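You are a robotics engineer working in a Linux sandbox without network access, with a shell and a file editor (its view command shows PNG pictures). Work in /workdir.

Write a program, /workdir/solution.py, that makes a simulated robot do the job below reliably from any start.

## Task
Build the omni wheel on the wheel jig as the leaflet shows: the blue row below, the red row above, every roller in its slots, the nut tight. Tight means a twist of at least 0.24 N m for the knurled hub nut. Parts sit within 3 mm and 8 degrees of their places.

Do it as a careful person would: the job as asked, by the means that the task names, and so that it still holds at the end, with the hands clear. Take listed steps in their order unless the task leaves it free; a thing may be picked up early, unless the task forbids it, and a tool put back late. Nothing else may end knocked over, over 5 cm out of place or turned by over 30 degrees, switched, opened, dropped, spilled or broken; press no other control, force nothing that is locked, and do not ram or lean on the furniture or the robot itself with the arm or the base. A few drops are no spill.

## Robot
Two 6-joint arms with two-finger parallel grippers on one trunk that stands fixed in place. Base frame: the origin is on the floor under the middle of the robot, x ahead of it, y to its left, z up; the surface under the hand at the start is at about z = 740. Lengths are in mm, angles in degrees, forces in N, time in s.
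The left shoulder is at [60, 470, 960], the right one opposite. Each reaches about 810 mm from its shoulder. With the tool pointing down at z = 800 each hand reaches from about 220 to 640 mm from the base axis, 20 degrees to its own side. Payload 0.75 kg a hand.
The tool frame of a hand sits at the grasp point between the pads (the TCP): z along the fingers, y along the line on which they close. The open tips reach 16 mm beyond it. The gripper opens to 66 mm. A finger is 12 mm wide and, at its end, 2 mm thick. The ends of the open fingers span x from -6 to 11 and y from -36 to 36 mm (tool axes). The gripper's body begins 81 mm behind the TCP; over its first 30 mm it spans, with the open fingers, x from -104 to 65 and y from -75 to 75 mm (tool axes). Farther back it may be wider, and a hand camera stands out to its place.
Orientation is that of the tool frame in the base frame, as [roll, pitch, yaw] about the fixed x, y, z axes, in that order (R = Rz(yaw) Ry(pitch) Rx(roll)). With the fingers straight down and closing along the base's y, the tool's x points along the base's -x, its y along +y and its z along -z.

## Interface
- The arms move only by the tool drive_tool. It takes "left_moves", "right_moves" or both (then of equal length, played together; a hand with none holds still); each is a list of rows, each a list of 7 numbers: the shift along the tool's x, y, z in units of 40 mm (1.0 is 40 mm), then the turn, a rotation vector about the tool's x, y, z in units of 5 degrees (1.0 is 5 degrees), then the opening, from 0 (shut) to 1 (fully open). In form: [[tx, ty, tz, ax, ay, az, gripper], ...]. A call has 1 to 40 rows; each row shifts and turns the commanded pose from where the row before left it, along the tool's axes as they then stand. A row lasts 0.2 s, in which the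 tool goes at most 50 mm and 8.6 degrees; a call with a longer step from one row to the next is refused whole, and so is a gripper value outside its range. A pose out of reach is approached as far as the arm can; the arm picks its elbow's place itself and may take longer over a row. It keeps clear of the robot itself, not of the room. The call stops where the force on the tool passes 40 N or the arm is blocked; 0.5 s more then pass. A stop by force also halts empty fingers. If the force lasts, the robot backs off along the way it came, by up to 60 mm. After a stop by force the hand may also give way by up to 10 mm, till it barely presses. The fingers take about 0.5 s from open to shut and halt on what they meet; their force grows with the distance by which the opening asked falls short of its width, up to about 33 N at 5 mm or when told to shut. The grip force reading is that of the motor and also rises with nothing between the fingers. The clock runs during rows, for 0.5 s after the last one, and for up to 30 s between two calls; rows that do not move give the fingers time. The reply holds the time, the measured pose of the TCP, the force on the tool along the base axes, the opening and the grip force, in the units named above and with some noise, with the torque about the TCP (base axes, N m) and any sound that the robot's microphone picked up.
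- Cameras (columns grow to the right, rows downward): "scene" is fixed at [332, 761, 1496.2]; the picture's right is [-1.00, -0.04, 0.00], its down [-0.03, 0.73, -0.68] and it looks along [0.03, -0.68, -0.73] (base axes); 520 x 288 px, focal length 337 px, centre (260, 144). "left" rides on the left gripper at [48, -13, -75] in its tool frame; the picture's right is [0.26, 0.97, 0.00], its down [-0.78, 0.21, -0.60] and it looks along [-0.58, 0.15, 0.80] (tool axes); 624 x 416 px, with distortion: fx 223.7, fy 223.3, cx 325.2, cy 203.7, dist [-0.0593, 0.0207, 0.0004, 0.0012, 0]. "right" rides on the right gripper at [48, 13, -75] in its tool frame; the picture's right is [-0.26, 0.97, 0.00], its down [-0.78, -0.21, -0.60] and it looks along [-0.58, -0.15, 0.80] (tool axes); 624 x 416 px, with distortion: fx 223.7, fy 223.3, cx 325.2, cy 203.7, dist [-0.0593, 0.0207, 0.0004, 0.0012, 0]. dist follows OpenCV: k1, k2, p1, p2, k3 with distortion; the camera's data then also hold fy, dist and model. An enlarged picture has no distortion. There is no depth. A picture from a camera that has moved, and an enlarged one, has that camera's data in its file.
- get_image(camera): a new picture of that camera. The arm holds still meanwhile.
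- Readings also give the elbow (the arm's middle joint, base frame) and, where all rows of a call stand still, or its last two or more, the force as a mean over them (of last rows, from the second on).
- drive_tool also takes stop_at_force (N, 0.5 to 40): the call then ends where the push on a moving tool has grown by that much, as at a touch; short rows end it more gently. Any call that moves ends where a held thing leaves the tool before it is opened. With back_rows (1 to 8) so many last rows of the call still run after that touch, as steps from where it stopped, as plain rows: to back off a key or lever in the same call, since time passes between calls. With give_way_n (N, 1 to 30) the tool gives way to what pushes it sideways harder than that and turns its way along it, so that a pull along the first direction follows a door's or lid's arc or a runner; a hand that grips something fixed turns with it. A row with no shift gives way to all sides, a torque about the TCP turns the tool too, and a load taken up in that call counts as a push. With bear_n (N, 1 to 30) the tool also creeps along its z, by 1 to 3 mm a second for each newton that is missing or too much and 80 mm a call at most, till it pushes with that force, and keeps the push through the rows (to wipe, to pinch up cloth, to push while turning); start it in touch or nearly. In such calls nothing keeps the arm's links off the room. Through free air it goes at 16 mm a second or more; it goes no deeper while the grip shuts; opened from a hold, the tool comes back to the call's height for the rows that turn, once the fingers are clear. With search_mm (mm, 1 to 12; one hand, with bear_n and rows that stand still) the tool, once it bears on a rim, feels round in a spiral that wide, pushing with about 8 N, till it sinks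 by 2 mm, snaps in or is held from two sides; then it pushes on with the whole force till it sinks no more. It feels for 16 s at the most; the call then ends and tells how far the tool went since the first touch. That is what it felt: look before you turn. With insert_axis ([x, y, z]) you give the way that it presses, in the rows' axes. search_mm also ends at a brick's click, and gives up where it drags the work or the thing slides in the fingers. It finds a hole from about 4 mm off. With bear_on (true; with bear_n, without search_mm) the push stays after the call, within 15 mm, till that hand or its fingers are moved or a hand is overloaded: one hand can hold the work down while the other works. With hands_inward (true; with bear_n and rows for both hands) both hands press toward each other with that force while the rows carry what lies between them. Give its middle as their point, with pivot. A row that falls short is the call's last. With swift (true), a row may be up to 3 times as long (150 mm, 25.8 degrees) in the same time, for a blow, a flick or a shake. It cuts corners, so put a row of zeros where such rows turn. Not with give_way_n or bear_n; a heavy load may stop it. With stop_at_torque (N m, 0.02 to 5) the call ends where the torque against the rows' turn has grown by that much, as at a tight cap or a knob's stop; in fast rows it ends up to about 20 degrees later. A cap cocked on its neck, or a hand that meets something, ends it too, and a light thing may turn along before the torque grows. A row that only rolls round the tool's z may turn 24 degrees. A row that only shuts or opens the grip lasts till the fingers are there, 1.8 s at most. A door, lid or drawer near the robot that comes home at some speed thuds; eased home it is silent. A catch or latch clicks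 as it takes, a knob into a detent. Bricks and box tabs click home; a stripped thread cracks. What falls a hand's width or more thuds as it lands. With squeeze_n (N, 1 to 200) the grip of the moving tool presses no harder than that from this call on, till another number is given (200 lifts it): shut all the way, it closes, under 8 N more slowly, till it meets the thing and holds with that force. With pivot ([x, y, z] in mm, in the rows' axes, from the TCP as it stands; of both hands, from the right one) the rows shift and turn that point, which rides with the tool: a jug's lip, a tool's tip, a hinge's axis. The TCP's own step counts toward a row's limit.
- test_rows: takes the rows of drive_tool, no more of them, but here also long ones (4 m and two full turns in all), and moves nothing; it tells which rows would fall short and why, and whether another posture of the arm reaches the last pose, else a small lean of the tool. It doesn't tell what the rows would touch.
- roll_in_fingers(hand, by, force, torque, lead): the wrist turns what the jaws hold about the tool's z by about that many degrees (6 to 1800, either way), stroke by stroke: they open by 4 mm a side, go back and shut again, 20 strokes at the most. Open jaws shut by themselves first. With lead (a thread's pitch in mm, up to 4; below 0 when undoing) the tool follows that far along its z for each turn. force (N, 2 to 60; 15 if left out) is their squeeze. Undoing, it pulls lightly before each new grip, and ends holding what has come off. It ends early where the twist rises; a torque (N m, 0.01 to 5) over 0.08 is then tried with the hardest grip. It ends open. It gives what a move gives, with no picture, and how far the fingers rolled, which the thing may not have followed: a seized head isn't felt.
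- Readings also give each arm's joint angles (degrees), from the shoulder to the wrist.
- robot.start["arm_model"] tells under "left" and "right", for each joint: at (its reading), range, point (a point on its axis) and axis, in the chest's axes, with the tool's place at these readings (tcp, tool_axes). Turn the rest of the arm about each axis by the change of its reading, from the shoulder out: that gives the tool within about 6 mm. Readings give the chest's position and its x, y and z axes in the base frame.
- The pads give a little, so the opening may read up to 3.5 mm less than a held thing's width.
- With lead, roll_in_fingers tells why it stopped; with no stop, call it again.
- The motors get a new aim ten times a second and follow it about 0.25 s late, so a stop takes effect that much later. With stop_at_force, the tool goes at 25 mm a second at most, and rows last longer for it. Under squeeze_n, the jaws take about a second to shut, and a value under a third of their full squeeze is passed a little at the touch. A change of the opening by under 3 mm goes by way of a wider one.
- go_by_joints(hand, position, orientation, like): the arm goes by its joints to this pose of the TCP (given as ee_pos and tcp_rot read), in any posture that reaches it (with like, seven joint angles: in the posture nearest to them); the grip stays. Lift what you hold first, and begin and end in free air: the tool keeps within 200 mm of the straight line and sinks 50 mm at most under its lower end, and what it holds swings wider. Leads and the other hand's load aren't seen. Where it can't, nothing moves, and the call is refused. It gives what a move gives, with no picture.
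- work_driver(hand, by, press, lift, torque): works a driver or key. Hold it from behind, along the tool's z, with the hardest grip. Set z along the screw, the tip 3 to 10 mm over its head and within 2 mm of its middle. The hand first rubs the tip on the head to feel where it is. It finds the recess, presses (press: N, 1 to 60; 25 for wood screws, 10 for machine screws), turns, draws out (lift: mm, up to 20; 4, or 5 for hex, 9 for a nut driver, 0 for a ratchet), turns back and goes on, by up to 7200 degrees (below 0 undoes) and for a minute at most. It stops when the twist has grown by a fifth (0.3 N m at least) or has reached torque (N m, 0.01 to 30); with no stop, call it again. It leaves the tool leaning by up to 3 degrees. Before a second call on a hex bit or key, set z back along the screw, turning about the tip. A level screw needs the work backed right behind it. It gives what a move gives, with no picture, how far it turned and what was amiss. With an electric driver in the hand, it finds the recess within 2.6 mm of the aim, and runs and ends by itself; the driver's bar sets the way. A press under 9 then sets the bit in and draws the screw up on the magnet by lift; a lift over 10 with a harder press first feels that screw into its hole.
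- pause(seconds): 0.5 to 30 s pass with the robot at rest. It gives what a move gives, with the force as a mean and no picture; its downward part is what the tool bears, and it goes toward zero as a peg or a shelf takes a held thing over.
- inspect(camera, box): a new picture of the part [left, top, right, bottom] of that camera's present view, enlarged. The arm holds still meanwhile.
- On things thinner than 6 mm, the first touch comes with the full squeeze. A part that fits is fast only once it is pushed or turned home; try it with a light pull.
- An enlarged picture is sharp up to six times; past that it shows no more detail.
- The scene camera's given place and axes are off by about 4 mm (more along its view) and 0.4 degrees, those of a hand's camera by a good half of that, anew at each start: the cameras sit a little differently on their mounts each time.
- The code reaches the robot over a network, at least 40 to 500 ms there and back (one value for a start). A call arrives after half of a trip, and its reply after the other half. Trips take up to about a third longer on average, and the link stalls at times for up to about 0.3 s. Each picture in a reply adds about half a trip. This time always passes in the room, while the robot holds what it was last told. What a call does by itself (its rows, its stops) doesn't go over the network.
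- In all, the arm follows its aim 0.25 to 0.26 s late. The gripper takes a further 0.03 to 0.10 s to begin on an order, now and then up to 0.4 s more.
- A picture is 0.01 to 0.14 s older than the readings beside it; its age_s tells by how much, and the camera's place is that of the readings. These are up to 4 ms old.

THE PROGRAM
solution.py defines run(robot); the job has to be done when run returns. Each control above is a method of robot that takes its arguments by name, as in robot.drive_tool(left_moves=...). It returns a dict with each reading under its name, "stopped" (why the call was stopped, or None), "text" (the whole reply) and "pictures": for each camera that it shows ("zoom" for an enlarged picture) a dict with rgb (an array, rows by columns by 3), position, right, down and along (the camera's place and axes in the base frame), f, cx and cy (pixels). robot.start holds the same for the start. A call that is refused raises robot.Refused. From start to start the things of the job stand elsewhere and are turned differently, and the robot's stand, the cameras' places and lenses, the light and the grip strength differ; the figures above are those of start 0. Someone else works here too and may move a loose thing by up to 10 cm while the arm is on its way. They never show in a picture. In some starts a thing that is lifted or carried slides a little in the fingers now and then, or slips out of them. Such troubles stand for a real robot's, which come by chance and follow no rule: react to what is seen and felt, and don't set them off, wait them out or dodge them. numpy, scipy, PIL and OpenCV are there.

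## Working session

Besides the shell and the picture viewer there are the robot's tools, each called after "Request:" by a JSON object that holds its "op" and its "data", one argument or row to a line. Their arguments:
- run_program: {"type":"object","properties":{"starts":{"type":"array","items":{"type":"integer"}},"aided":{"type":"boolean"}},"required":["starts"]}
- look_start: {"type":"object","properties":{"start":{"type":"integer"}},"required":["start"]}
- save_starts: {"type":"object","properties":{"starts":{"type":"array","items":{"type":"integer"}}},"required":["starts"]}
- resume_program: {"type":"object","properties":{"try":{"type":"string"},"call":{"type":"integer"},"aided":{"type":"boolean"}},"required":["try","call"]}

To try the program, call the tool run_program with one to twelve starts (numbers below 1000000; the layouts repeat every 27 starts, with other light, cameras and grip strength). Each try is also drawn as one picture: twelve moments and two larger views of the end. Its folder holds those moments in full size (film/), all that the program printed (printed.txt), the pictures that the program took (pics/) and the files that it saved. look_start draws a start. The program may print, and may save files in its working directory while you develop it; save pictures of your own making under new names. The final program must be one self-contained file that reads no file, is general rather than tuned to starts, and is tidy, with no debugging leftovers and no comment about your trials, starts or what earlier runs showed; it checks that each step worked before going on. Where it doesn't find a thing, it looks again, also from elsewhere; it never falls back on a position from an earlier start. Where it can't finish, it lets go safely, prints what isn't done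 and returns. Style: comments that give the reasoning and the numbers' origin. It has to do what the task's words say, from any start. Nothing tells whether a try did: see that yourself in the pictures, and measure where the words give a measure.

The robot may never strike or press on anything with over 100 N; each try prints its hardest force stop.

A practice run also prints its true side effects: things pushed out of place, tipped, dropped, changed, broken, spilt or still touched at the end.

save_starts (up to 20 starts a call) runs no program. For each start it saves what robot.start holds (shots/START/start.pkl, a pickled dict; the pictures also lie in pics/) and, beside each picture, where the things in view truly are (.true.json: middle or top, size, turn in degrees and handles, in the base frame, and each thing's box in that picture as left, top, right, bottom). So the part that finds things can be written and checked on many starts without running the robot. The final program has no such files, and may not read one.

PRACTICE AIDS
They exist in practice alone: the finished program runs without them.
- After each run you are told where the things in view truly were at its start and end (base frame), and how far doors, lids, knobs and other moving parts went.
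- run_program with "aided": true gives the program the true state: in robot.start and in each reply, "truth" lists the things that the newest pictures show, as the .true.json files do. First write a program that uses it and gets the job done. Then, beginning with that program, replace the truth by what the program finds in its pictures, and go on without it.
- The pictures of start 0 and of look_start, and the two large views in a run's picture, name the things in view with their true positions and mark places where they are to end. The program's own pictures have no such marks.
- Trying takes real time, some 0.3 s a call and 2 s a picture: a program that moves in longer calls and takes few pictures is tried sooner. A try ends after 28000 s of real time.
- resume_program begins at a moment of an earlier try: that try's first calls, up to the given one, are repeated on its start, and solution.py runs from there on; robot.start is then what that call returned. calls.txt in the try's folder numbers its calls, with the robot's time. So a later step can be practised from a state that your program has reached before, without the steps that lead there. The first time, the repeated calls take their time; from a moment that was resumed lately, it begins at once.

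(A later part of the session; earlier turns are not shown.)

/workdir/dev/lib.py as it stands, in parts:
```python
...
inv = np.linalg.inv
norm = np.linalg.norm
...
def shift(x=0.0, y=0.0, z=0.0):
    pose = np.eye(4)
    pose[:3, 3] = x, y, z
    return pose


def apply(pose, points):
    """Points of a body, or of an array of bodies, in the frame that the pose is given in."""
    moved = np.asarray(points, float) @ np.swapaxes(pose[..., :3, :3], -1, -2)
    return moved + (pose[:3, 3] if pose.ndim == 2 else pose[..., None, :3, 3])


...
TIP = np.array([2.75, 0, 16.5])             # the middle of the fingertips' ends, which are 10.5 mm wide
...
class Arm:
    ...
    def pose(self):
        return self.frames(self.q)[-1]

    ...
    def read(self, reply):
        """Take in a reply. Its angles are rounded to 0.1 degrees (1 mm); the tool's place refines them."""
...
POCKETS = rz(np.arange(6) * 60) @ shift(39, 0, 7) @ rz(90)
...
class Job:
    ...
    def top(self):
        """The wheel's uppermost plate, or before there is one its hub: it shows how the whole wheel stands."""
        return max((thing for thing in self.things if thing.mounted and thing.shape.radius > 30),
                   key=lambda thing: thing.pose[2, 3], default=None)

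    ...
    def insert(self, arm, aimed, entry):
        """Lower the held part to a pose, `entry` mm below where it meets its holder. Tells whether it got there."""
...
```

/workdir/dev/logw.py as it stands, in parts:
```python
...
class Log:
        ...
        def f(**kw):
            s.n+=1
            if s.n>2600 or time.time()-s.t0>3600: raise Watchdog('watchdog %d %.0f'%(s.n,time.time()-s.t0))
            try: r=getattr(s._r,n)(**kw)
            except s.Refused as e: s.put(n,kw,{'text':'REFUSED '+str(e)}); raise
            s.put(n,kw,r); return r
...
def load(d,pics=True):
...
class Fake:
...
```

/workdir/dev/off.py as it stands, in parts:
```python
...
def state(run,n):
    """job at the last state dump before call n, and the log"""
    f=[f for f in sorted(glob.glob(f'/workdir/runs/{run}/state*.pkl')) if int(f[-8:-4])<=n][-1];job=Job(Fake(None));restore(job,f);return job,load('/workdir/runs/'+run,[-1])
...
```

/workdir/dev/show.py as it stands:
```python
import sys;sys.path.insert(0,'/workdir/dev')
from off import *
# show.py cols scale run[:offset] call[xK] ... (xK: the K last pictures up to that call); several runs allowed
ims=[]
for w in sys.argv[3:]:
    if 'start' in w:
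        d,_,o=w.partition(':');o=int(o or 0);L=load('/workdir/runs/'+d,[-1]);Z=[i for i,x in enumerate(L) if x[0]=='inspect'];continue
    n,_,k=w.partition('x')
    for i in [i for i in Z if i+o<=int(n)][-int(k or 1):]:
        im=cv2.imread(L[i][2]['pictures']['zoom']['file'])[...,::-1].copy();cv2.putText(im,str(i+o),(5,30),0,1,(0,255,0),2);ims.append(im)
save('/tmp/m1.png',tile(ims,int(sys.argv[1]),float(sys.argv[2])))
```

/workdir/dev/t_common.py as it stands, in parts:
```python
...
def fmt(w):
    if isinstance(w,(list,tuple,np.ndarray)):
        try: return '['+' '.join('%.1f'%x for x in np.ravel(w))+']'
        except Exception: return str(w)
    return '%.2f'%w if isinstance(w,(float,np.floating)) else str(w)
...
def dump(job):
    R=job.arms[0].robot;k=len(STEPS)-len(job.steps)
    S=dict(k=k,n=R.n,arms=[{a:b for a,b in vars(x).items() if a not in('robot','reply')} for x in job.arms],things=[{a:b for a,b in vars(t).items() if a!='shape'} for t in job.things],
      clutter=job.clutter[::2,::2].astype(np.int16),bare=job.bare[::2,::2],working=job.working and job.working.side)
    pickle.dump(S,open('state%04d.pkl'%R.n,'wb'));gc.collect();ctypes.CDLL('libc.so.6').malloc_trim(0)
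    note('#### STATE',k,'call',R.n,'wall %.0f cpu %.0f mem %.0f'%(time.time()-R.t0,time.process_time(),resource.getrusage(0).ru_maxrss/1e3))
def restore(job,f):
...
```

View /tmp/m1.png

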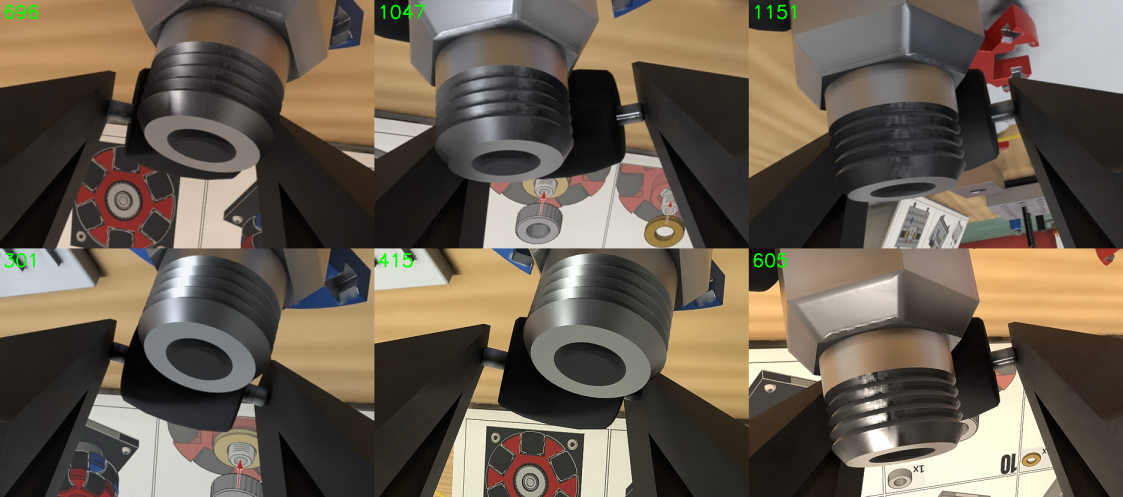

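```bash
cd /workdir; for s in 4 6 14 10 11; do echo "-- $s"; grep -B14 "not in its seat" runs/024_start$s/notes.txt | grep -E "goal cost|in hand|saw .* disc|down|examined|sits|TROUBLE" | cut -c1-150; done
```

```text
-- 4
in hand 881 [0.7 -0.7 -1.6 2.9 -0.0 1.5] [65.0] [5.5 -0.7 9.5] 33.60
goal cost 14.02 0
in hand 886 [0.0 -0.0 -0.1 0.3 0.0 -0.0] [64.2] [5.5 -0.7 9.4] 33.60
saw 887 red disc [-0.2 -0.2 0.2 -0.1 -0.2 -0.1] 0.63
down [0.6 -0.2 -0.0 -0.9] [0.2 0.4] 0.37
examined 905 roller [532.4 -83.9 812.0] 0.10 3
TROUBLE 905 the roller is not in its seat [514.7 -123.4 913.0]
-- 6
in hand 927 [0.2 0.3 -1.3 -0.5 -0.0 -3.7] [68.7] [3.0 0.3 10.7] 33.80
goal cost 8.88 0
in hand 932 [7.2 2.4 1.2 6.1 -17.3 4.7] [19.6 21.1] [10.2 2.7 11.9] 33.80
saw 933 blue disc [-0.3 0.4 0.1 0.0 0.1 -0.4] 0.38
down [0.2 -0.7 -0.1 0.1] [-7.9 2.5] -0.11
examined 953 roller [540.9 -22.9 786.8] 0.05 3
TROUBLE 953 the roller is not in its seat [504.1 -23.7 896.1]
in hand 1217 [0.5 0.2 -1.5 -1.1 -0.0 -2.9] [67.4] [2.6 0.2 10.7] 33.80
goal cost 7.54 0
in hand 1221 [0.2 -0.1 -0.4 0.6 -0.0 0.4] [61.9] [2.8 0.2 10.3] 33.80
saw 1222 blue disc [-0.2 0.1 -0.0 -0.0 0.0 0.0] 0.46
down [-0.6 -0.4 -0.3 -1.3] [0.0 -0.4] 0.28
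examined 1243 roller [507.2 36.5 789.7] 0.18 3
TROUBLE 1243 the roller is not in its seat [493.4 75.3 890.7]
in hand 1442 [2.7 0.9 -0.5 -0.3 0.0 0.8] [67.7] [3.1 0.9 9.8] 33.70
goal cost 9.49 0
in hand 1447 [0.1 0.1 -0.4 0.1 0.0 -0.1] [58.0] [3.3 1.0 9.5] 33.70
saw 1448 red disc [0.1 0.4 0.2 -0.1 0.2 0.2] 0.48
down [-0.1 0.0 0.2 -0.8] [0.3 -0.5] 0.83
examined 1466 roller [548.1 -3.5 813.0] 0.08 3
TROUBLE 1466 the roller is not in its seat [512.3 -51.7 899.5]
-- 14
in hand 895 [0.3 -0.5 -0.9 -1.2 -0.0 0.7] [63.6] [4.8 -0.5 11.2] 33.60
goal cost 4.52 0
in hand 899 [-0.1 0.3 0.2 -2.4 -0.0 -1.1] [65.1] [4.7 -0.3 11.5] 33.60
saw 900 red disc [0.4 0.0 0.0 -0.0 -0.0 0.0] 0.56
down [-0.6 0.5 0.0 -0.2] [1.1 1.9] 0.81
examined 918 roller [528.5 227.4 814.6] 0.18 3
TROUBLE 918 the roller is not in its seat [502.3 259.6 910.4]
-- 10
in hand 840 [1.0 0.0 -1.3 -0.1 4.2 -0.7] [38.2 33.5] [2.6 0.0 9.9] 20.80
goal cost 2.27 0
in hand 844 [0.2 -0.0 -0.2 0.0 0.5 0.1] [54.5] [2.9 -0.0 9.8] 20.80
saw 845 red disc [0.4 -0.3 0.0 0.0 0.2 0.1] -0.08
down [0.8 0.0 0.3 2.4] [-3.6 2.2] 4.10
examined 871 roller [529.1 178.2 810.7] -0.74 3
TROUBLE 871 the roller is not in its seat [507.7 209.5 916.4]
in hand 1095 [1.5 0.1 -1.5 -4.4 -0.0 0.3] [76.5] [4.5 0.1 10.1] 33.60
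goal cost 4.29 0
in hand 1099 [0.3 0.0 -0.5 -0.8 -0.1 -0.5] [57.0] [4.7 0.2 9.7] 33.60
saw 1100 red disc [0.9 -0.3 0.0 -0.0 -0.1 0.0] 0.09
down [-0.5 0.6 -0.1 -2.0] [-0.4 -0.4] 0.78
examined 1120 roller [531.7 177.5 810.7] -0.68 3
TROUBLE 1120 the roller is not in its seat [507.5 210.4 917.0]
in hand 1301 [-1.0 0.1 -0.3 -2.5 0.2 1.8] [66.7] [0.1 0.1 10.7] 33.50
goal cost 4.69 0
in hand 1305 [0.0 0.1 0.0 -0.7 -0.0 -0.2] [68.5] [0.1 0.1 10.8] 33.50
saw 1306 red disc [-0.3 -0.4 0.1 -0.0 0.1 -0.7] 0.07
down [-0.7 0.1 -0.1 -1.6] [0.4 0.7] -0.31
examined 1325 roller [532.0 178.1 808.8] -0.60 3
TROUBLE 1325 the roller is not in its seat [507.7 211.4 916.4]
in hand 1545 [0.8 0.2 -0.6 2.9 -0.1 1.3] [55.4] [4.5 0.2 9.0] 33.60
goal cost 5.98 0
in hand 1551 [0.4 0.0 -0.7 0.4 0.0 0.0] [39.5 17.6] [5.0 0.3 8.3] 33.60
saw 1552 red disc [0.2 1.6 0.0 0.2 -0.2 0.8] 0.12
down [0.1 0.4 0.4 -2.9] [0.2 0.4] -0.45
examined 1574 roller [530.4 179.8 809.9] -0.54 3
TROUBLE 1574 the roller is not in its seat [505.8 211.6 915.6]
in hand 1767 [0.6 0.0 -1.0 -0.6 0.0 -0.7] [68.4] [3.0 0.0 12.0] 33.60
goal cost 2.36 0
in hand 1771 [0.0 0.0 0.0 0.0 0.0 -0.1] [73.5] [3.0 0.0 12.0] 33.60
saw 1772 red disc [-0.4 -0.7 0.0 -0.0 0.0 0.4] 0.01
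down [0.0 0.2 -0.0 -1.3] [-0.0 -0.0] 0.47
examined 1790 roller [529.6 179.4 809.6] -0.77 3
TROUBLE 1790 the roller is not in its seat [507.1 212.3 916.8]
in hand 1974 [-0.6 0.2 0.0 -0.0 -0.2 -0.4] [45.8] [2.5 0.2 13.0] 20.70
goal cost 1.14 0
in hand 1978 [-0.1 0.0 0.2 -0.0 -0.1 -0.1] [43.5] [2.4 0.2 13.2] 20.70
saw 1979 red disc [-1.3 0.3 0.0 0.2 0.1 -1.4] 0.01
down [0.5 0.4 0.4 1.2] [-3.1 1.7] 2.02
examined 2006 roller [529.3 180.2 809.8] -0.64 3
TROUBLE 2006 the roller is not in its seat [505.6 214.0 915.4]
-- 11
in hand 349 [-0.1 -0.1 -0.8 -2.8 0.0 -0.8] [69.9] [6.0 -0.1 9.1] 33.40
goal cost 6.58 0
in hand 354 [4.2 0.3 -6.7 -2.1 -24.1 -3.2] [35.4 39.5] [10.2 0.2 2.4] 33.40
saw 355 blue disc [-0.1 -0.1 0.1 0.1 0.2 -0.1] 0.44
down [0.1 -0.4 0.1 1.0] [-0.6 -2.2] 1.60
examined 379 roller [545.0 30.7 785.6] -0.17 3
TROUBLE 379 the roller is not in its seat [532.2 66.4 894.6]
in hand 1441 [-1.4 0.5 -0.9 -0.0 -0.0 1.5] [73.9] [0.3 0.5 12.4] 33.70
goal cost 8.08 0
in hand 1447 [-0.3 -0.1 5.7 1.7 24.0 -0.8] [33.0 56.1] [-0.0 0.5 18.1] 33.40
saw 1448 red disc [0.4 -0.1 0.3 -0.1 0.1 -0.2] 0.50
down [-0.3 0.6 0.0 -0.4] [3.2 1.0] -0.67
examined 1471 roller [473.5 46.5 813.7] 0.19 3
TROUBLE 1471 the roller is not in its seat [459.0 85.7 916.9]
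```

```bash
cd /workdir; export OMP_NUM_THREADS=1; rm -f /tmp/m1.png; python3 dev/show.py 4 0.62 024_start4 887 905x3 024_start6 1222 1243x3 1448 1466x3 024_start14 900 918x3
```

```text
(no output)
```

View /tmp/m1.png

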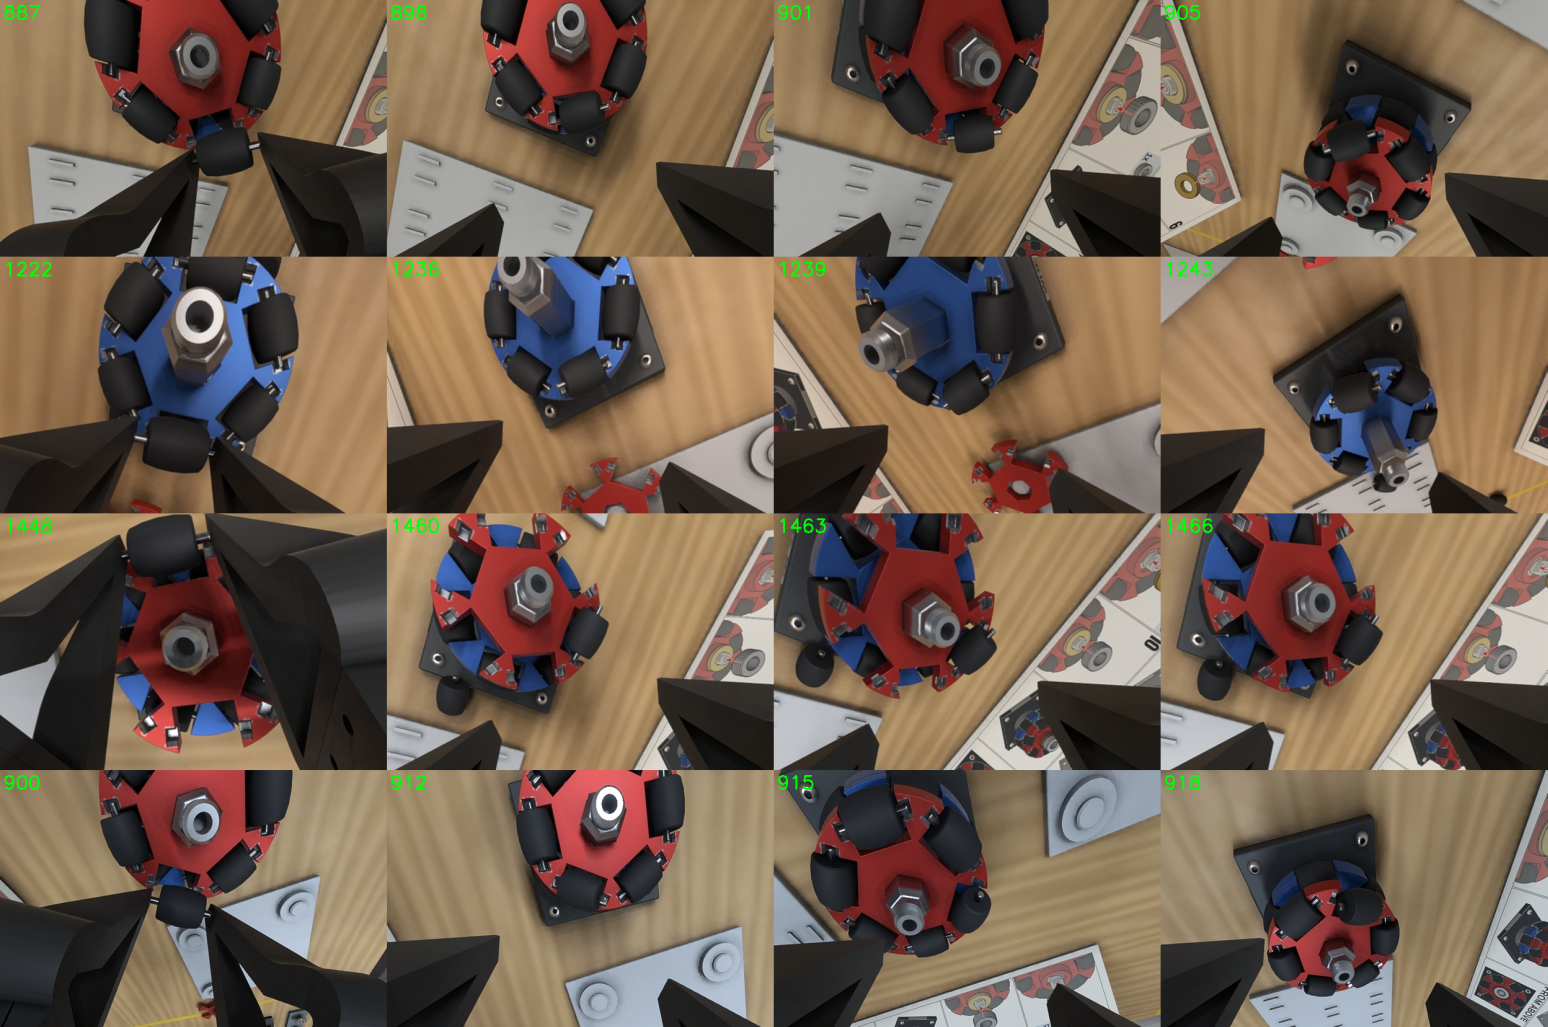

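```bash
cd /workdir; export OMP_NUM_THREADS=1; cat > dev/rel.py <<'E'
import sys;sys.path.insert(0,'/workdir/dev')
from off import *
# rel.py run from to : fingertips in the frame of the nearest pocket
for run,a,b in zip(sys.argv[1::3],map(int,sys.argv[2::3]),map(int,sys.argv[3::3])):
    job,L=state(run,a);print('--',run)
    disc=job.top();P=None
    for i in range(a,b+1):
        n,kw,r=L[i]
        if n!='drive_tool': print(i,n);continue
        arm=job.arms['right_moves' in kw];arm.read(r);tip=arm.pose@shift(*TIP)
        if P is None: P=min(disc.pose@POCKETS,key=lambda p:norm(p[:2,3]-tip[:2,3]))
        l=inv(P)@tip
        print(i,len(kw[arm.side+'_moves']),'t%.1f'%r['time'],'tip',fmt(l[:3,3]),'toolz',l[:3,2],'tooly',l[:3,1],'w',r[arm.side+'_gripper_width'],'g',r[arm.side+'_grip_force'],'F',fmt(r[arm.side+'_wrist_force']),r.get('sound',''),[x for x in r['text'].split('\n') if 'sound' in x or 'hear' in x])
E
python3 dev/rel.py 024_start4 885 896 024_start6 1220 1234 024_start6 1446 1458 024_start14 898 910
```

```text
-- 024_start4
885 5 t1742.6 tip [1.8 -3.0 28.8] toolz [ 0.24  0.09 -0.97] tooly [0.97 0.02 0.24] w 33.6 g 17.5 F [-4.4 -3.1 2.7]  []
886 inspect
887 inspect
888 3 t1744.6 tip [1.2 -2.7 19.5] toolz [ 0.23  0.09 -0.97] tooly [0.97 0.02 0.23] w 33.6 g 17.9 F [-11.5 -9.5 -0.3]  []
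889 2 t1745.8 tip [0.8 -2.3 15.5] toolz [ 0.22  0.09 -0.97] tooly [0.97 0.02 0.22] w 33.6 g 17.5 F [-11.4 -9.0 1.1]  []
890 1 t1746.7 tip [1.9 -1.5 14.2] toolz [ 0.23  0.1  -0.97] tooly [0.97 0.01 0.23] w 33.6 g 17.5 F [-8.4 -6.0 1.9]  []
891 1 t1747.6 tip [3.1 -1.3 12.7] toolz [ 0.23  0.1  -0.97] tooly [0.97 0.01 0.23] w 33.6 g 17.5 F [-6.4 -6.1 3.0]  []
892 1 t1748.5 tip [3.5 -2.4 10.5] toolz [ 0.23  0.09 -0.97] tooly [0.97 0.02 0.23] w 33.6 g 18.2 F [-6.6 -5.2 1.6]  []
893 1 t1749.5 tip [2.5 -2.6 8.9] toolz [ 0.23  0.09 -0.97] tooly [0.97 0.02 0.23] w 33.6 g 17.7 F [-12.3 -9.2 0.9]  []
894 1 t1751.0 tip [2.2 -2.3 8.9] toolz [ 0.22  0.09 -0.97] tooly [0.97 0.02 0.23] w 40.1 g 0.0 F [-6.6 -5.0 -0.8]  []
895 6 t1753.0 tip [2.1 -1.4 34.5] toolz [ 0.24  0.09 -0.97] tooly [0.97 0.02 0.24] w 39.5 g 0.0 F [8.2 7.4 -4.4]  []
896 8 t1755.4 tip [-17.5 -34.8 79.7] toolz [ 0.13  0.27 -0.95] tooly [0.99 0.04 0.15] w 65.7 g 0.0 F [14.4 7.7 -0.4]  []
-- 024_start6
1220 5 t2663.5 tip [-0.6 2.3 28.4] toolz [-0.11  0.35 -0.93] tooly [ 0.99 -0.03 -0.13] w 33.8 g 18.1 F [-4.4 4.1 1.8]  []
1221 inspect
1222 inspect
1223 3 t2665.0 tip [-1.5 2.8 21.4] toolz [-0.12  0.35 -0.93] tooly [ 0.99 -0.04 -0.14] w 33.8 g 18.3 F [0.5 -1.2 2.5]  []
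1224 2 t2666.0 tip [0.6 1.8 12.2] toolz [-0.1   0.34 -0.93] tooly [ 0.99 -0.04 -0.13] w 33.8 g 18.2 F [-8.6 7.0 2.4]  []
1225 1 t2666.7 tip [-0.3 2.3 12.2] toolz [-0.11  0.34 -0.93] tooly [ 0.99 -0.03 -0.13] w 33.8 g 17.7 F [-3.4 2.4 2.2]  []
1226 1 t2667.5 tip [-1.0 2.6 12.3] toolz [-0.11  0.34 -0.93] tooly [ 0.99 -0.03 -0.13] w 33.8 g 18.2 F [1.3 -1.3 2.1]  []
1227 2 t2668.5 tip [-1.2 2.7 10.5] toolz [-0.11  0.34 -0.93] tooly [ 0.99 -0.03 -0.13] w 33.8 g 18.1 F [-3.6 3.3 2.6]  []
1228 1 t2669.3 tip [-0.6 1.0 7.0] toolz [-0.11  0.34 -0.94] tooly [ 0.99 -0.03 -0.13] w 33.8 g 18.1 F [-12.2 9.3 2.6]  []
1229 1 t2670.1 tip [-1.1 1.1 7.2] toolz [-0.11  0.34 -0.94] tooly [ 0.99 -0.03 -0.13] w 33.8 g 18.5 F [-0.3 0.4 3.8]  []
1230 1 t2670.9 tip [-1.5 2.6 7.7] toolz [-0.11  0.34 -0.93] tooly [ 0.99 -0.04 -0.13] w 33.8 g 18.1 F [-1.6 1.8 2.4]  []
1231 1 t2671.6 tip [0.0 2.4 7.2] toolz [-0.1   0.34 -0.93] tooly [ 0.99 -0.04 -0.12] w 33.8 g 17.7 F [-8.0 6.9 2.4]  []
1232 1 t2672.8 tip [-0.1 2.2 7.2] toolz [-0.1   0.34 -0.93] tooly [ 0.99 -0.03 -0.12] w 39.4 g 0.0 F [-6.4 4.8 4.2]  []
1233 6 t2674.6 tip [0.5 2.4 32.9] toolz [-0.11  0.35 -0.93] tooly [ 0.99 -0.03 -0.13] w 39.5 g 0.1 F [12.6 -11.1 -4.4]  []
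1234 9 t2677.1 tip [3.8 -43.8 78.0] toolz [-0.08  0.4  -0.91] tooly [ 0.75 -0.58 -0.32] w 65.9 g 0.1 F [10.6 -7.9 -1.6]  []
-- 024_start6
1446 4 t3129.4 tip [-0.1 -4.2 25.1] toolz [ 0.01 -0.71 -0.71] tooly [-1.   -0.01 -0.  ] w 33.7 g 18.8 F [-5.3 -7.2 3.1]  []
1447 inspect
1448 inspect
1449 3 t3130.9 tip [1.7 -5.7 21.4] toolz [ 0.02 -0.71 -0.7 ] tooly [-1.   -0.02 -0.01] w 33.7 g 17.7 F [-3.7 -6.8 2.5]  []
1450 2 t3131.9 tip [0.8 -6.0 15.3] toolz [ 0.01 -0.71 -0.7 ] tooly [-1.   -0.01 -0.01] w 33.7 g 18.1 F [-3.2 -2.4 2.9]  []
1451 2 t3132.8 tip [0.6 -5.2 12.0] toolz [ 0.01 -0.71 -0.7 ] tooly [-1.   -0.01 -0.01] w 33.7 g 17.7 F [-3.6 -2.8 3.6]  []
1452 1 t3133.6 tip [1.7 -4.5 11.3] toolz [ 0.02 -0.71 -0.71] tooly [-1.   -0.01 -0.01] w 33.7 g 17.7 F [-3.8 -4.3 2.3]  []
1453 1 t3134.4 tip [2.1 -4.5 11.1] toolz [ 0.02 -0.71 -0.71] tooly [-1.   -0.01 -0.01] w 33.7 g 17.9 F [-0.5 -1.0 3.0]  []
1454 1 t3135.2 tip [1.6 -4.8 7.2] toolz [ 0.01 -0.71 -0.7 ] tooly [-1.   -0.02 -0.  ] w 33.7 g 18.0 F [-9.1 -11.8 4.6]  []
1455 1 t3136.5 tip [3.3 -3.9 6.5] toolz [ 0.01 -0.71 -0.71] tooly [-1.   -0.02 -0.  ] w 39.7 g 0.1 F [-8.0 -11.3 3.0]  []
1456 6 t3138.3 tip [2.1 -3.5 29.6] toolz [ 0.01 -0.71 -0.7 ] tooly [-1.   -0.02 -0.  ] w 39.7 g 0.0 F [7.8 10.9 -5.4]  []
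1457 40 t3147.0 tip [-51.7 20.0 49.6] toolz [ 0.4  -0.23 -0.89] tooly [ 0.87 -0.2   0.44] w 65.8 g 0.0 F [12.2 11.0 -2.0]  []
1458 9 t3149.4 tip [-55.5 16.8 68.9] toolz [ 0.5  -0.2  -0.84] tooly [ 0.51 -0.72  0.47] w 65.8 g 0.0 F [9.4 6.9 -1.3]  []
-- 024_start14
898 4 t1801.7 tip [1.9 -2.3 24.0] toolz [ 0.06  0.   -1.  ] tooly [1.   0.01 0.06] w 33.6 g 18.9 F [-9.2 4.9 0.3]  []
899 inspect
900 inspect
901 3 t1804.3 tip [0.8 -2.5 17.2] toolz [ 0.06  0.   -1.  ] tooly [ 1.   -0.01  0.06] w 33.6 g 19.0 F [-9.3 4.8 1.2]  []
902 2 t1805.7 tip [-1.2 -2.3 14.6] toolz [ 0.05  0.   -1.  ] tooly [ 1.   -0.01  0.05] w 33.6 g 18.0 F [-3.9 1.9 2.5]  []
903 2 t1807.0 tip [-2.6 -2.4 12.4] toolz [ 0.05  0.   -1.  ] tooly [ 1.   -0.01  0.05] w 33.6 g 19.1 F [0.3 0.2 3.5]  []
904 1 t1808.0 tip [-0.5 -2.4 10.4] toolz [ 0.06  0.   -1.  ] tooly [ 1.   -0.01  0.06] w 33.6 g 19.4 F [-0.4 0.1 2.5]  []
905 1 t1809.2 tip [1.9 -2.1 7.2] toolz [ 0.07  0.   -1.  ] tooly [ 1.   -0.01  0.07] w 33.6 g 18.7 F [-6.3 3.6 1.0]  []
906 1 t1810.3 tip [1.5 -2.1 7.1] toolz [ 0.07  0.   -1.  ] tooly [ 1.   -0.01  0.07] w 33.6 g 18.5 F [-4.9 1.9 1.4]  []
907 1 t1811.4 tip [0.8 -2.4 6.1] toolz [ 0.07  0.   -1.  ] tooly [ 1.   -0.01  0.07] w 33.6 g 18.7 F [-4.2 1.9 2.0]  []
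908 1 t1812.7 tip [0.8 -2.3 6.0] toolz [ 0.07  0.   -1.  ] tooly [ 1.   -0.01  0.07] w 39.8 g 0.2 F [-6.0 2.8 1.9]  []
909 6 t1814.8 tip [0.4 -2.1 31.1] toolz [ 0.05 -0.   -1.  ] tooly [ 1.   -0.01  0.05] w 39.8 g 0.1 F [3.8 -2.6 -4.4]  []
910 10 t1817.8 tip [5.1 -32.3 84.9] toolz [-0.01  0.26 -0.97] tooly [1.   0.07 0.01] w 65.8 g 0.1 F [6.2 -1.9 -1.0]  []
```

```bash
cd /workdir; export OMP_NUM_THREADS=1; cat > dev/relstat.py <<'E'
import sys,re;sys.path.insert(0,'/workdir/dev')
from off import *
# roller releases: pose of the roller in its pocket's frame when the fingers open, and the outcome
rows=[]
for run in sys.argv[1:]:
    N=open(f'/workdir/runs/{run}/notes.txt').read().split('\n');L=load('/workdir/runs/'+run,False)
    S=sorted(glob.glob(f'/workdir/runs/{run}/state*.pkl'))
    for k,line in enumerate(N):
        if re.match(r'saw \d+ (blue|red) disc',line) and N[k-1].startswith('in hand'):
            n=int(line.split()[1]);br=re.findall(r'\[([^\]]*)\]',N[k-1]);pos=np.array(br[2].split(),float);sc=max(map(float,br[1].split()));w=float(N[k-1].split()[-1])
            end=next((j for j in range(k,len(N)) if N[j].startswith(('####','TROUBLE','== plan')) or j>k and N[j].startswith('in hand')),None)
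            if end is None or N[end].startswith('in hand'): continue
            ok=not N[end].startswith('TROUBLE')
            job=Job(Fake(None));restore(job,[f for f in S if int(f[-8:-4])<=n][-1])
            i=next(i for i in range(n,len(L)) if 'squeeze_n' in L[i][1]);arm=job.arms['right_moves' in L[i][1]]
            arm.read(L[i-1][2]);a=arm.pose;arm.read(L[i][2]);b=arm.pose
            P=min(job.top().pose@POCKETS,key=lambda p:norm(p[:2,3]-a[:2,3]));a,b=inv(P)@a,inv(P)@b
            rows.append((run,n,ok,w,sc,pos[0],pos[2],*apply(a,pos),*(apply(b,pos)-apply(a,pos)),np.degrees(np.arcsin(a[2,1]*np.sign(a[0,1]))) if w>28 else 0,np.degrees(np.arccos(-a[2,2]))))
pickle.dump(rows,open('/tmp/rel.pkl','wb'))
X=np.array([r[2:] for r in rows],float);print(len(X),'ok',X[:,0].sum(),'barrel',(X[:,1]<28).sum())
print('cols: w score hx hz | x y z | dx dy dz | tooltilt lean')
for q in (0,10,50,90,100): print(q,np.percentile(X[X[:,0]>0,1:],q,axis=0))
for r in rows:
    if not r[2]: print(r[0],r[1],np.array(r[3:]))
E
python3 dev/relstat.py $(ls runs | grep -E '^02[34]')
```

```text
195 ok 181.0 barrel 30
cols: w score hx hz | x y z | dx dy dz | tooltilt lean
0 [ 19.9   20.9   -0.8    7.8   -2.84  -1.56   2.13  -2.4   -2.75  -5.05 -14.15   0.13]
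10 [20.8  42.7   1.7  10.   -0.65 -0.68  6.65 -0.76 -0.73 -1.23 -4.41  4.92]
50 [33.6  58.3   3.   11.7   0.03 -0.06 10.77 -0.05 -0.   -0.16 -0.16 23.54]
90 [33.8  71.7   4.5  13.    0.89  0.6  13.69  0.65  0.65  0.35  1.11 44.82]
100 [34.   74.9   6.2  14.9   2.51  1.46 17.45  3.62  3.07  2.26  9.39 50.28]
023_start0 260 [33.6  28.1   3.3  13.9  -2.27  0.46  1.32  0.45  0.32  0.19  0.32 29.26]
024_start10 845 [20.8  54.5   2.9   9.8  -0.62 -0.83  8.07  0.46 -0.39 -3.69  0.   32.28]
024_start10 1100 [33.6  57.    4.7   9.7   0.84 -0.78  8.67  0.31 -0.06 -0.29  0.12  0.34]
024_start10 1306 [33.5  68.5   0.1  10.8   0.63 -1.11  9.68 -1.63 -1.04  0.23 -3.16  3.17]
024_start10 1552 [33.6  39.5   5.    8.3   1.55 -2.22 10.34 -0.92  0.25 -0.29 -3.66  3.67]
024_start10 1772 [33.6  73.5   3.   12.    1.94 -2.38  7.51 -0.78 -0.2   0.   -0.04  0.3 ]
024_start10 1979 [20.7  43.5   2.4  13.2   2.73 -3.03  4.79  2.13  5.61 -3.87  0.   24.25]
024_start11 355 [33.4  39.5  10.2   2.4  -0.59 -0.06 13.19  0.05 -0.1  -0.03  0.13 27.12]
024_start11 1448 [33.4  56.1  -0.   18.1  -0.74  0.19 10.8   0.21  0.22 -0.09 -6.27 39.12]
024_start14 900 [33.6  65.1   4.7  11.5   0.22 -0.44 11.07 -0.04  0.08 -0.09  3.82  3.82]
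024_start4 887 [33.6  64.2   5.5   9.4   0.1  -0.54 15.84 -0.26  0.32  0.   13.17 14.06]
024_start6 933 [ 33.8   21.1   10.2   11.9   -0.6   -0.08  13.31  -0.73   0.36  -0.1  -10.03  37.78]
024_start6 1222 [33.8  61.9   2.8  10.3   0.87  0.35 13.03 -0.1  -0.24 -0.09 -7.16 20.98]
024_start6 1448 [33.7  58.    3.3   9.5   0.53 -0.25 12.51  1.65  0.87 -0.69  0.13 45.22]
```

```bash
cd /workdir; grep -n "STATE 11" runs/024_start10/notes.txt; awk '/STATE 11/,/TROUBLE 1120/' runs/024_start10/notes.txt | grep -v "^  at" | cut -c1-150
```

```text
405:#### STATE 11 call 788 wall 1374 cpu 82 mem 386
#### STATE 11 call 788 wall 1374 cpu 82 mem 386
== plan 788 roller [615.2 171.5 751.2] left 18.04 22.20 True [25.2 14.9]
saw 791 roller [0.1 -0.1 0.1 -0.3 -0.9 -0.6] 0.65
saw 793 roller [-0.0 0.3 0.2 -0.1 -0.3 -0.1] 0.58
closing [-0.6 0.2 0.1 0.8] 0.48
closed [1.5 -0.5 -0.2 1.0] 20.50 18.40
in hand 802 [-0.5 0.2 -0.4 0.0 -0.4 0.2] [55.9] [5.0 0.2 13.6] 20.50
goal cost 2.80 0
in hand 806 [0.2 -0.1 -0.4 0.0 0.4 0.2] [48.5] [5.3 0.1 13.2] 20.50
saw 807 red disc [0.5 -0.2 -0.0 -0.0 0.0 0.1] 0.62
down [0.6 0.2 0.0 1.5] [0.3 -0.4] 0.36
examined 823 roller [548.7 141.5 810.8] 0.51 3
   sits roller [-0.4 -0.3 0.4] 1.42
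   sits roller [-0.4 -0.3 0.4] 1.42
#### STATE 12 call 823 wall 1412 cpu 84 mem 386
== plan 823 roller [467.1 184.2 761.2] left 21.76 22.20 True [19.1 22.4]
saw 826 roller [0.1 0.3 0.2 0.2 0.2 -0.8] 0.45
saw 828 roller [0.1 -0.0 0.2 -0.0 -0.0 -0.2] 0.43
closing [-0.3 0.2 -0.1 -1.0] 1.22
closed [-1.0 0.9 -0.1 -2.3] 20.80 18.00
in hand 840 [1.0 0.0 -1.3 -0.1 4.2 -0.7] [38.2 33.5] [2.6 0.0 9.9] 20.80
goal cost 2.27 0
in hand 844 [0.2 -0.0 -0.2 0.0 0.5 0.1] [54.5] [2.9 -0.0 9.8] 20.80
saw 845 red disc [0.4 -0.3 0.0 0.0 0.2 0.1] -0.08
down [0.8 0.0 0.3 2.4] [-3.6 2.2] 4.10
examined 871 roller [529.1 178.2 810.7] -0.74 3
TROUBLE 871 the roller is not in its seat [507.7 209.5 916.4]
wheel 891 [0.8 3.7 6.3 0.4 0.1 -4.2] 0.12
wheel 891 [-0.1 2.0 2.5 -11.9 13.9 -2.2] 0.13
examined 902 roller [531.0 98.5 758.2] 0.26 3
examined 926 roller [552.1 120.2 759.3] 0.09 3
examined 937 roller [678.4 186.9 752.6] 0.04 3
== plan 1043 roller [678.1 -183.7 751.1] right 12.49 34.60 False [35.0 0.3]
saw 1049 roller [-0.1 -0.2 0.4 -0.2 0.0 -0.3] 0.60
saw 1051 roller [-0.0 -0.2 0.6 -0.2 0.0 -0.1] 0.58
closing [-0.5 -0.0 -0.0 -4.1] 0.28
closed [1.2 -0.6 0.0 -3.2] 33.80 19.10
in hand 1063 [3.0 0.3 -0.3 1.3 -0.0 0.9] [74.7] [6.7 0.3 9.9] 33.80
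goal cost 0.01 0
in hand 1069 [0.1 0.0 -0.2 0.1 0.0 -0.1] [68.4] [6.8 0.3 9.7] 33.80
down [-0.4 -0.1 -0.1 1.2] [0.2 0.2] 1.54
== plan 1076 roller [330.0 0.0 751.0] left 1.73 34.60 True [5.0 0.3]
saw 1083 roller [-1.0 -0.7 0.1 -0.0 0.2 0.1] 0.65
saw 1085 roller [0.2 0.0 0.4 0.0 -0.2 0.4] 0.58
closing [-0.4 -0.1 -0.1 -1.5] 0.12
closed [-0.3 -0.4 0.1 -1.8] 33.60 18.70
in hand 1095 [1.5 0.1 -1.5 -4.4 -0.0 0.3] [76.5] [4.5 0.1 10.1] 33.60
goal cost 4.29 0
in hand 1099 [0.3 0.0 -0.5 -0.8 -0.1 -0.5] [57.0] [4.7 0.2 9.7] 33.60
saw 1100 red disc [0.9 -0.3 0.0 -0.0 -0.1 0.0] 0.09
down [-0.5 0.6 -0.1 -2.0] [-0.4 -0.4] 0.78
examined 1120 roller [531.7 177.5 810.7] -0.68 3
TROUBLE 1120 the roller is not in its seat [507.5 210.4 917.0]
```

```bash
cd /workdir; export OMP_NUM_THREADS=1; rm -f /tmp/m1.png; python3 dev/show.py 4 0.62 024_start10 823 826 828 840 845 871x2 891x5; grep -E "== plan|STATE" runs/024_start10/notes.txt | head -24 | cut -c1-120
```

```text
#### STATE 0 call 125 wall 411 cpu 45 mem 386
== plan 125 roller [613.5 14.3 751.0] left 28.64 22.20 False [40.1 35.3]
== plan 157 roller [514.7 96.6 761.2] left 18.46 22.20 False [15.2 5.0]
== plan 191 roller [549.8 164.9 761.2] left 21.00 22.20 False [11.2 15.8]
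#### STATE 0 call 232 wall 598 cpu 58 mem 386
== plan 232 hub [336.1 32.6 776.0] left 0.03 22 True [3.0 2.8]
== plan 264 hub [270.6 37.9 776.4] left 0.03 22 True [2.8 3.0]
#### STATE 1 call 302 wall 699 cpu 61 mem 386
#### STATE 1 call 302 wall 700 cpu 62 mem 386
== plan 302 blue disc [417.3 279.3 757.7] left 0.03 54 True [2.4 3.4]
#### STATE 2 call 354 wall 767 cpu 63 mem 386
== plan 354 roller [286.7 91.8 750.8] left 2.13 34.60 True [0.3 5.4]
#### STATE 3 call 391 wall 814 cpu 64 mem 386
== plan 391 roller [393.0 81.2 751.0] left 1.58 34.60 True [0.4 0.3]
#### STATE 4 call 432 wall 867 cpu 66 mem 386
== plan 432 roller [300.0 -15.0 751.0] left 1.63 34.60 True [5.0 0.3]
#### STATE 5 call 469 wall 916 cpu 68 mem 386
== plan 469 roller [655.0 310.0 751.0] left 2.47 34.60 True [20.0 0.4]
#### STATE 6 call 507 wall 971 cpu 70 mem 386
== plan 507 roller [350.0 -35.0 751.0] left 3.03 34.60 True [10.0 4.8]
#### STATE 7 call 550 wall 1027 cpu 72 mem 386
== plan 550 roller [324.2 -93.3 751.1] left 6.85 34.60 True [20.1 14.9]
#### STATE 8 call 589 wall 1082 cpu 74 mem 386
#### STATE 8 call 589 wall 1082 cpu 74 mem 386
```

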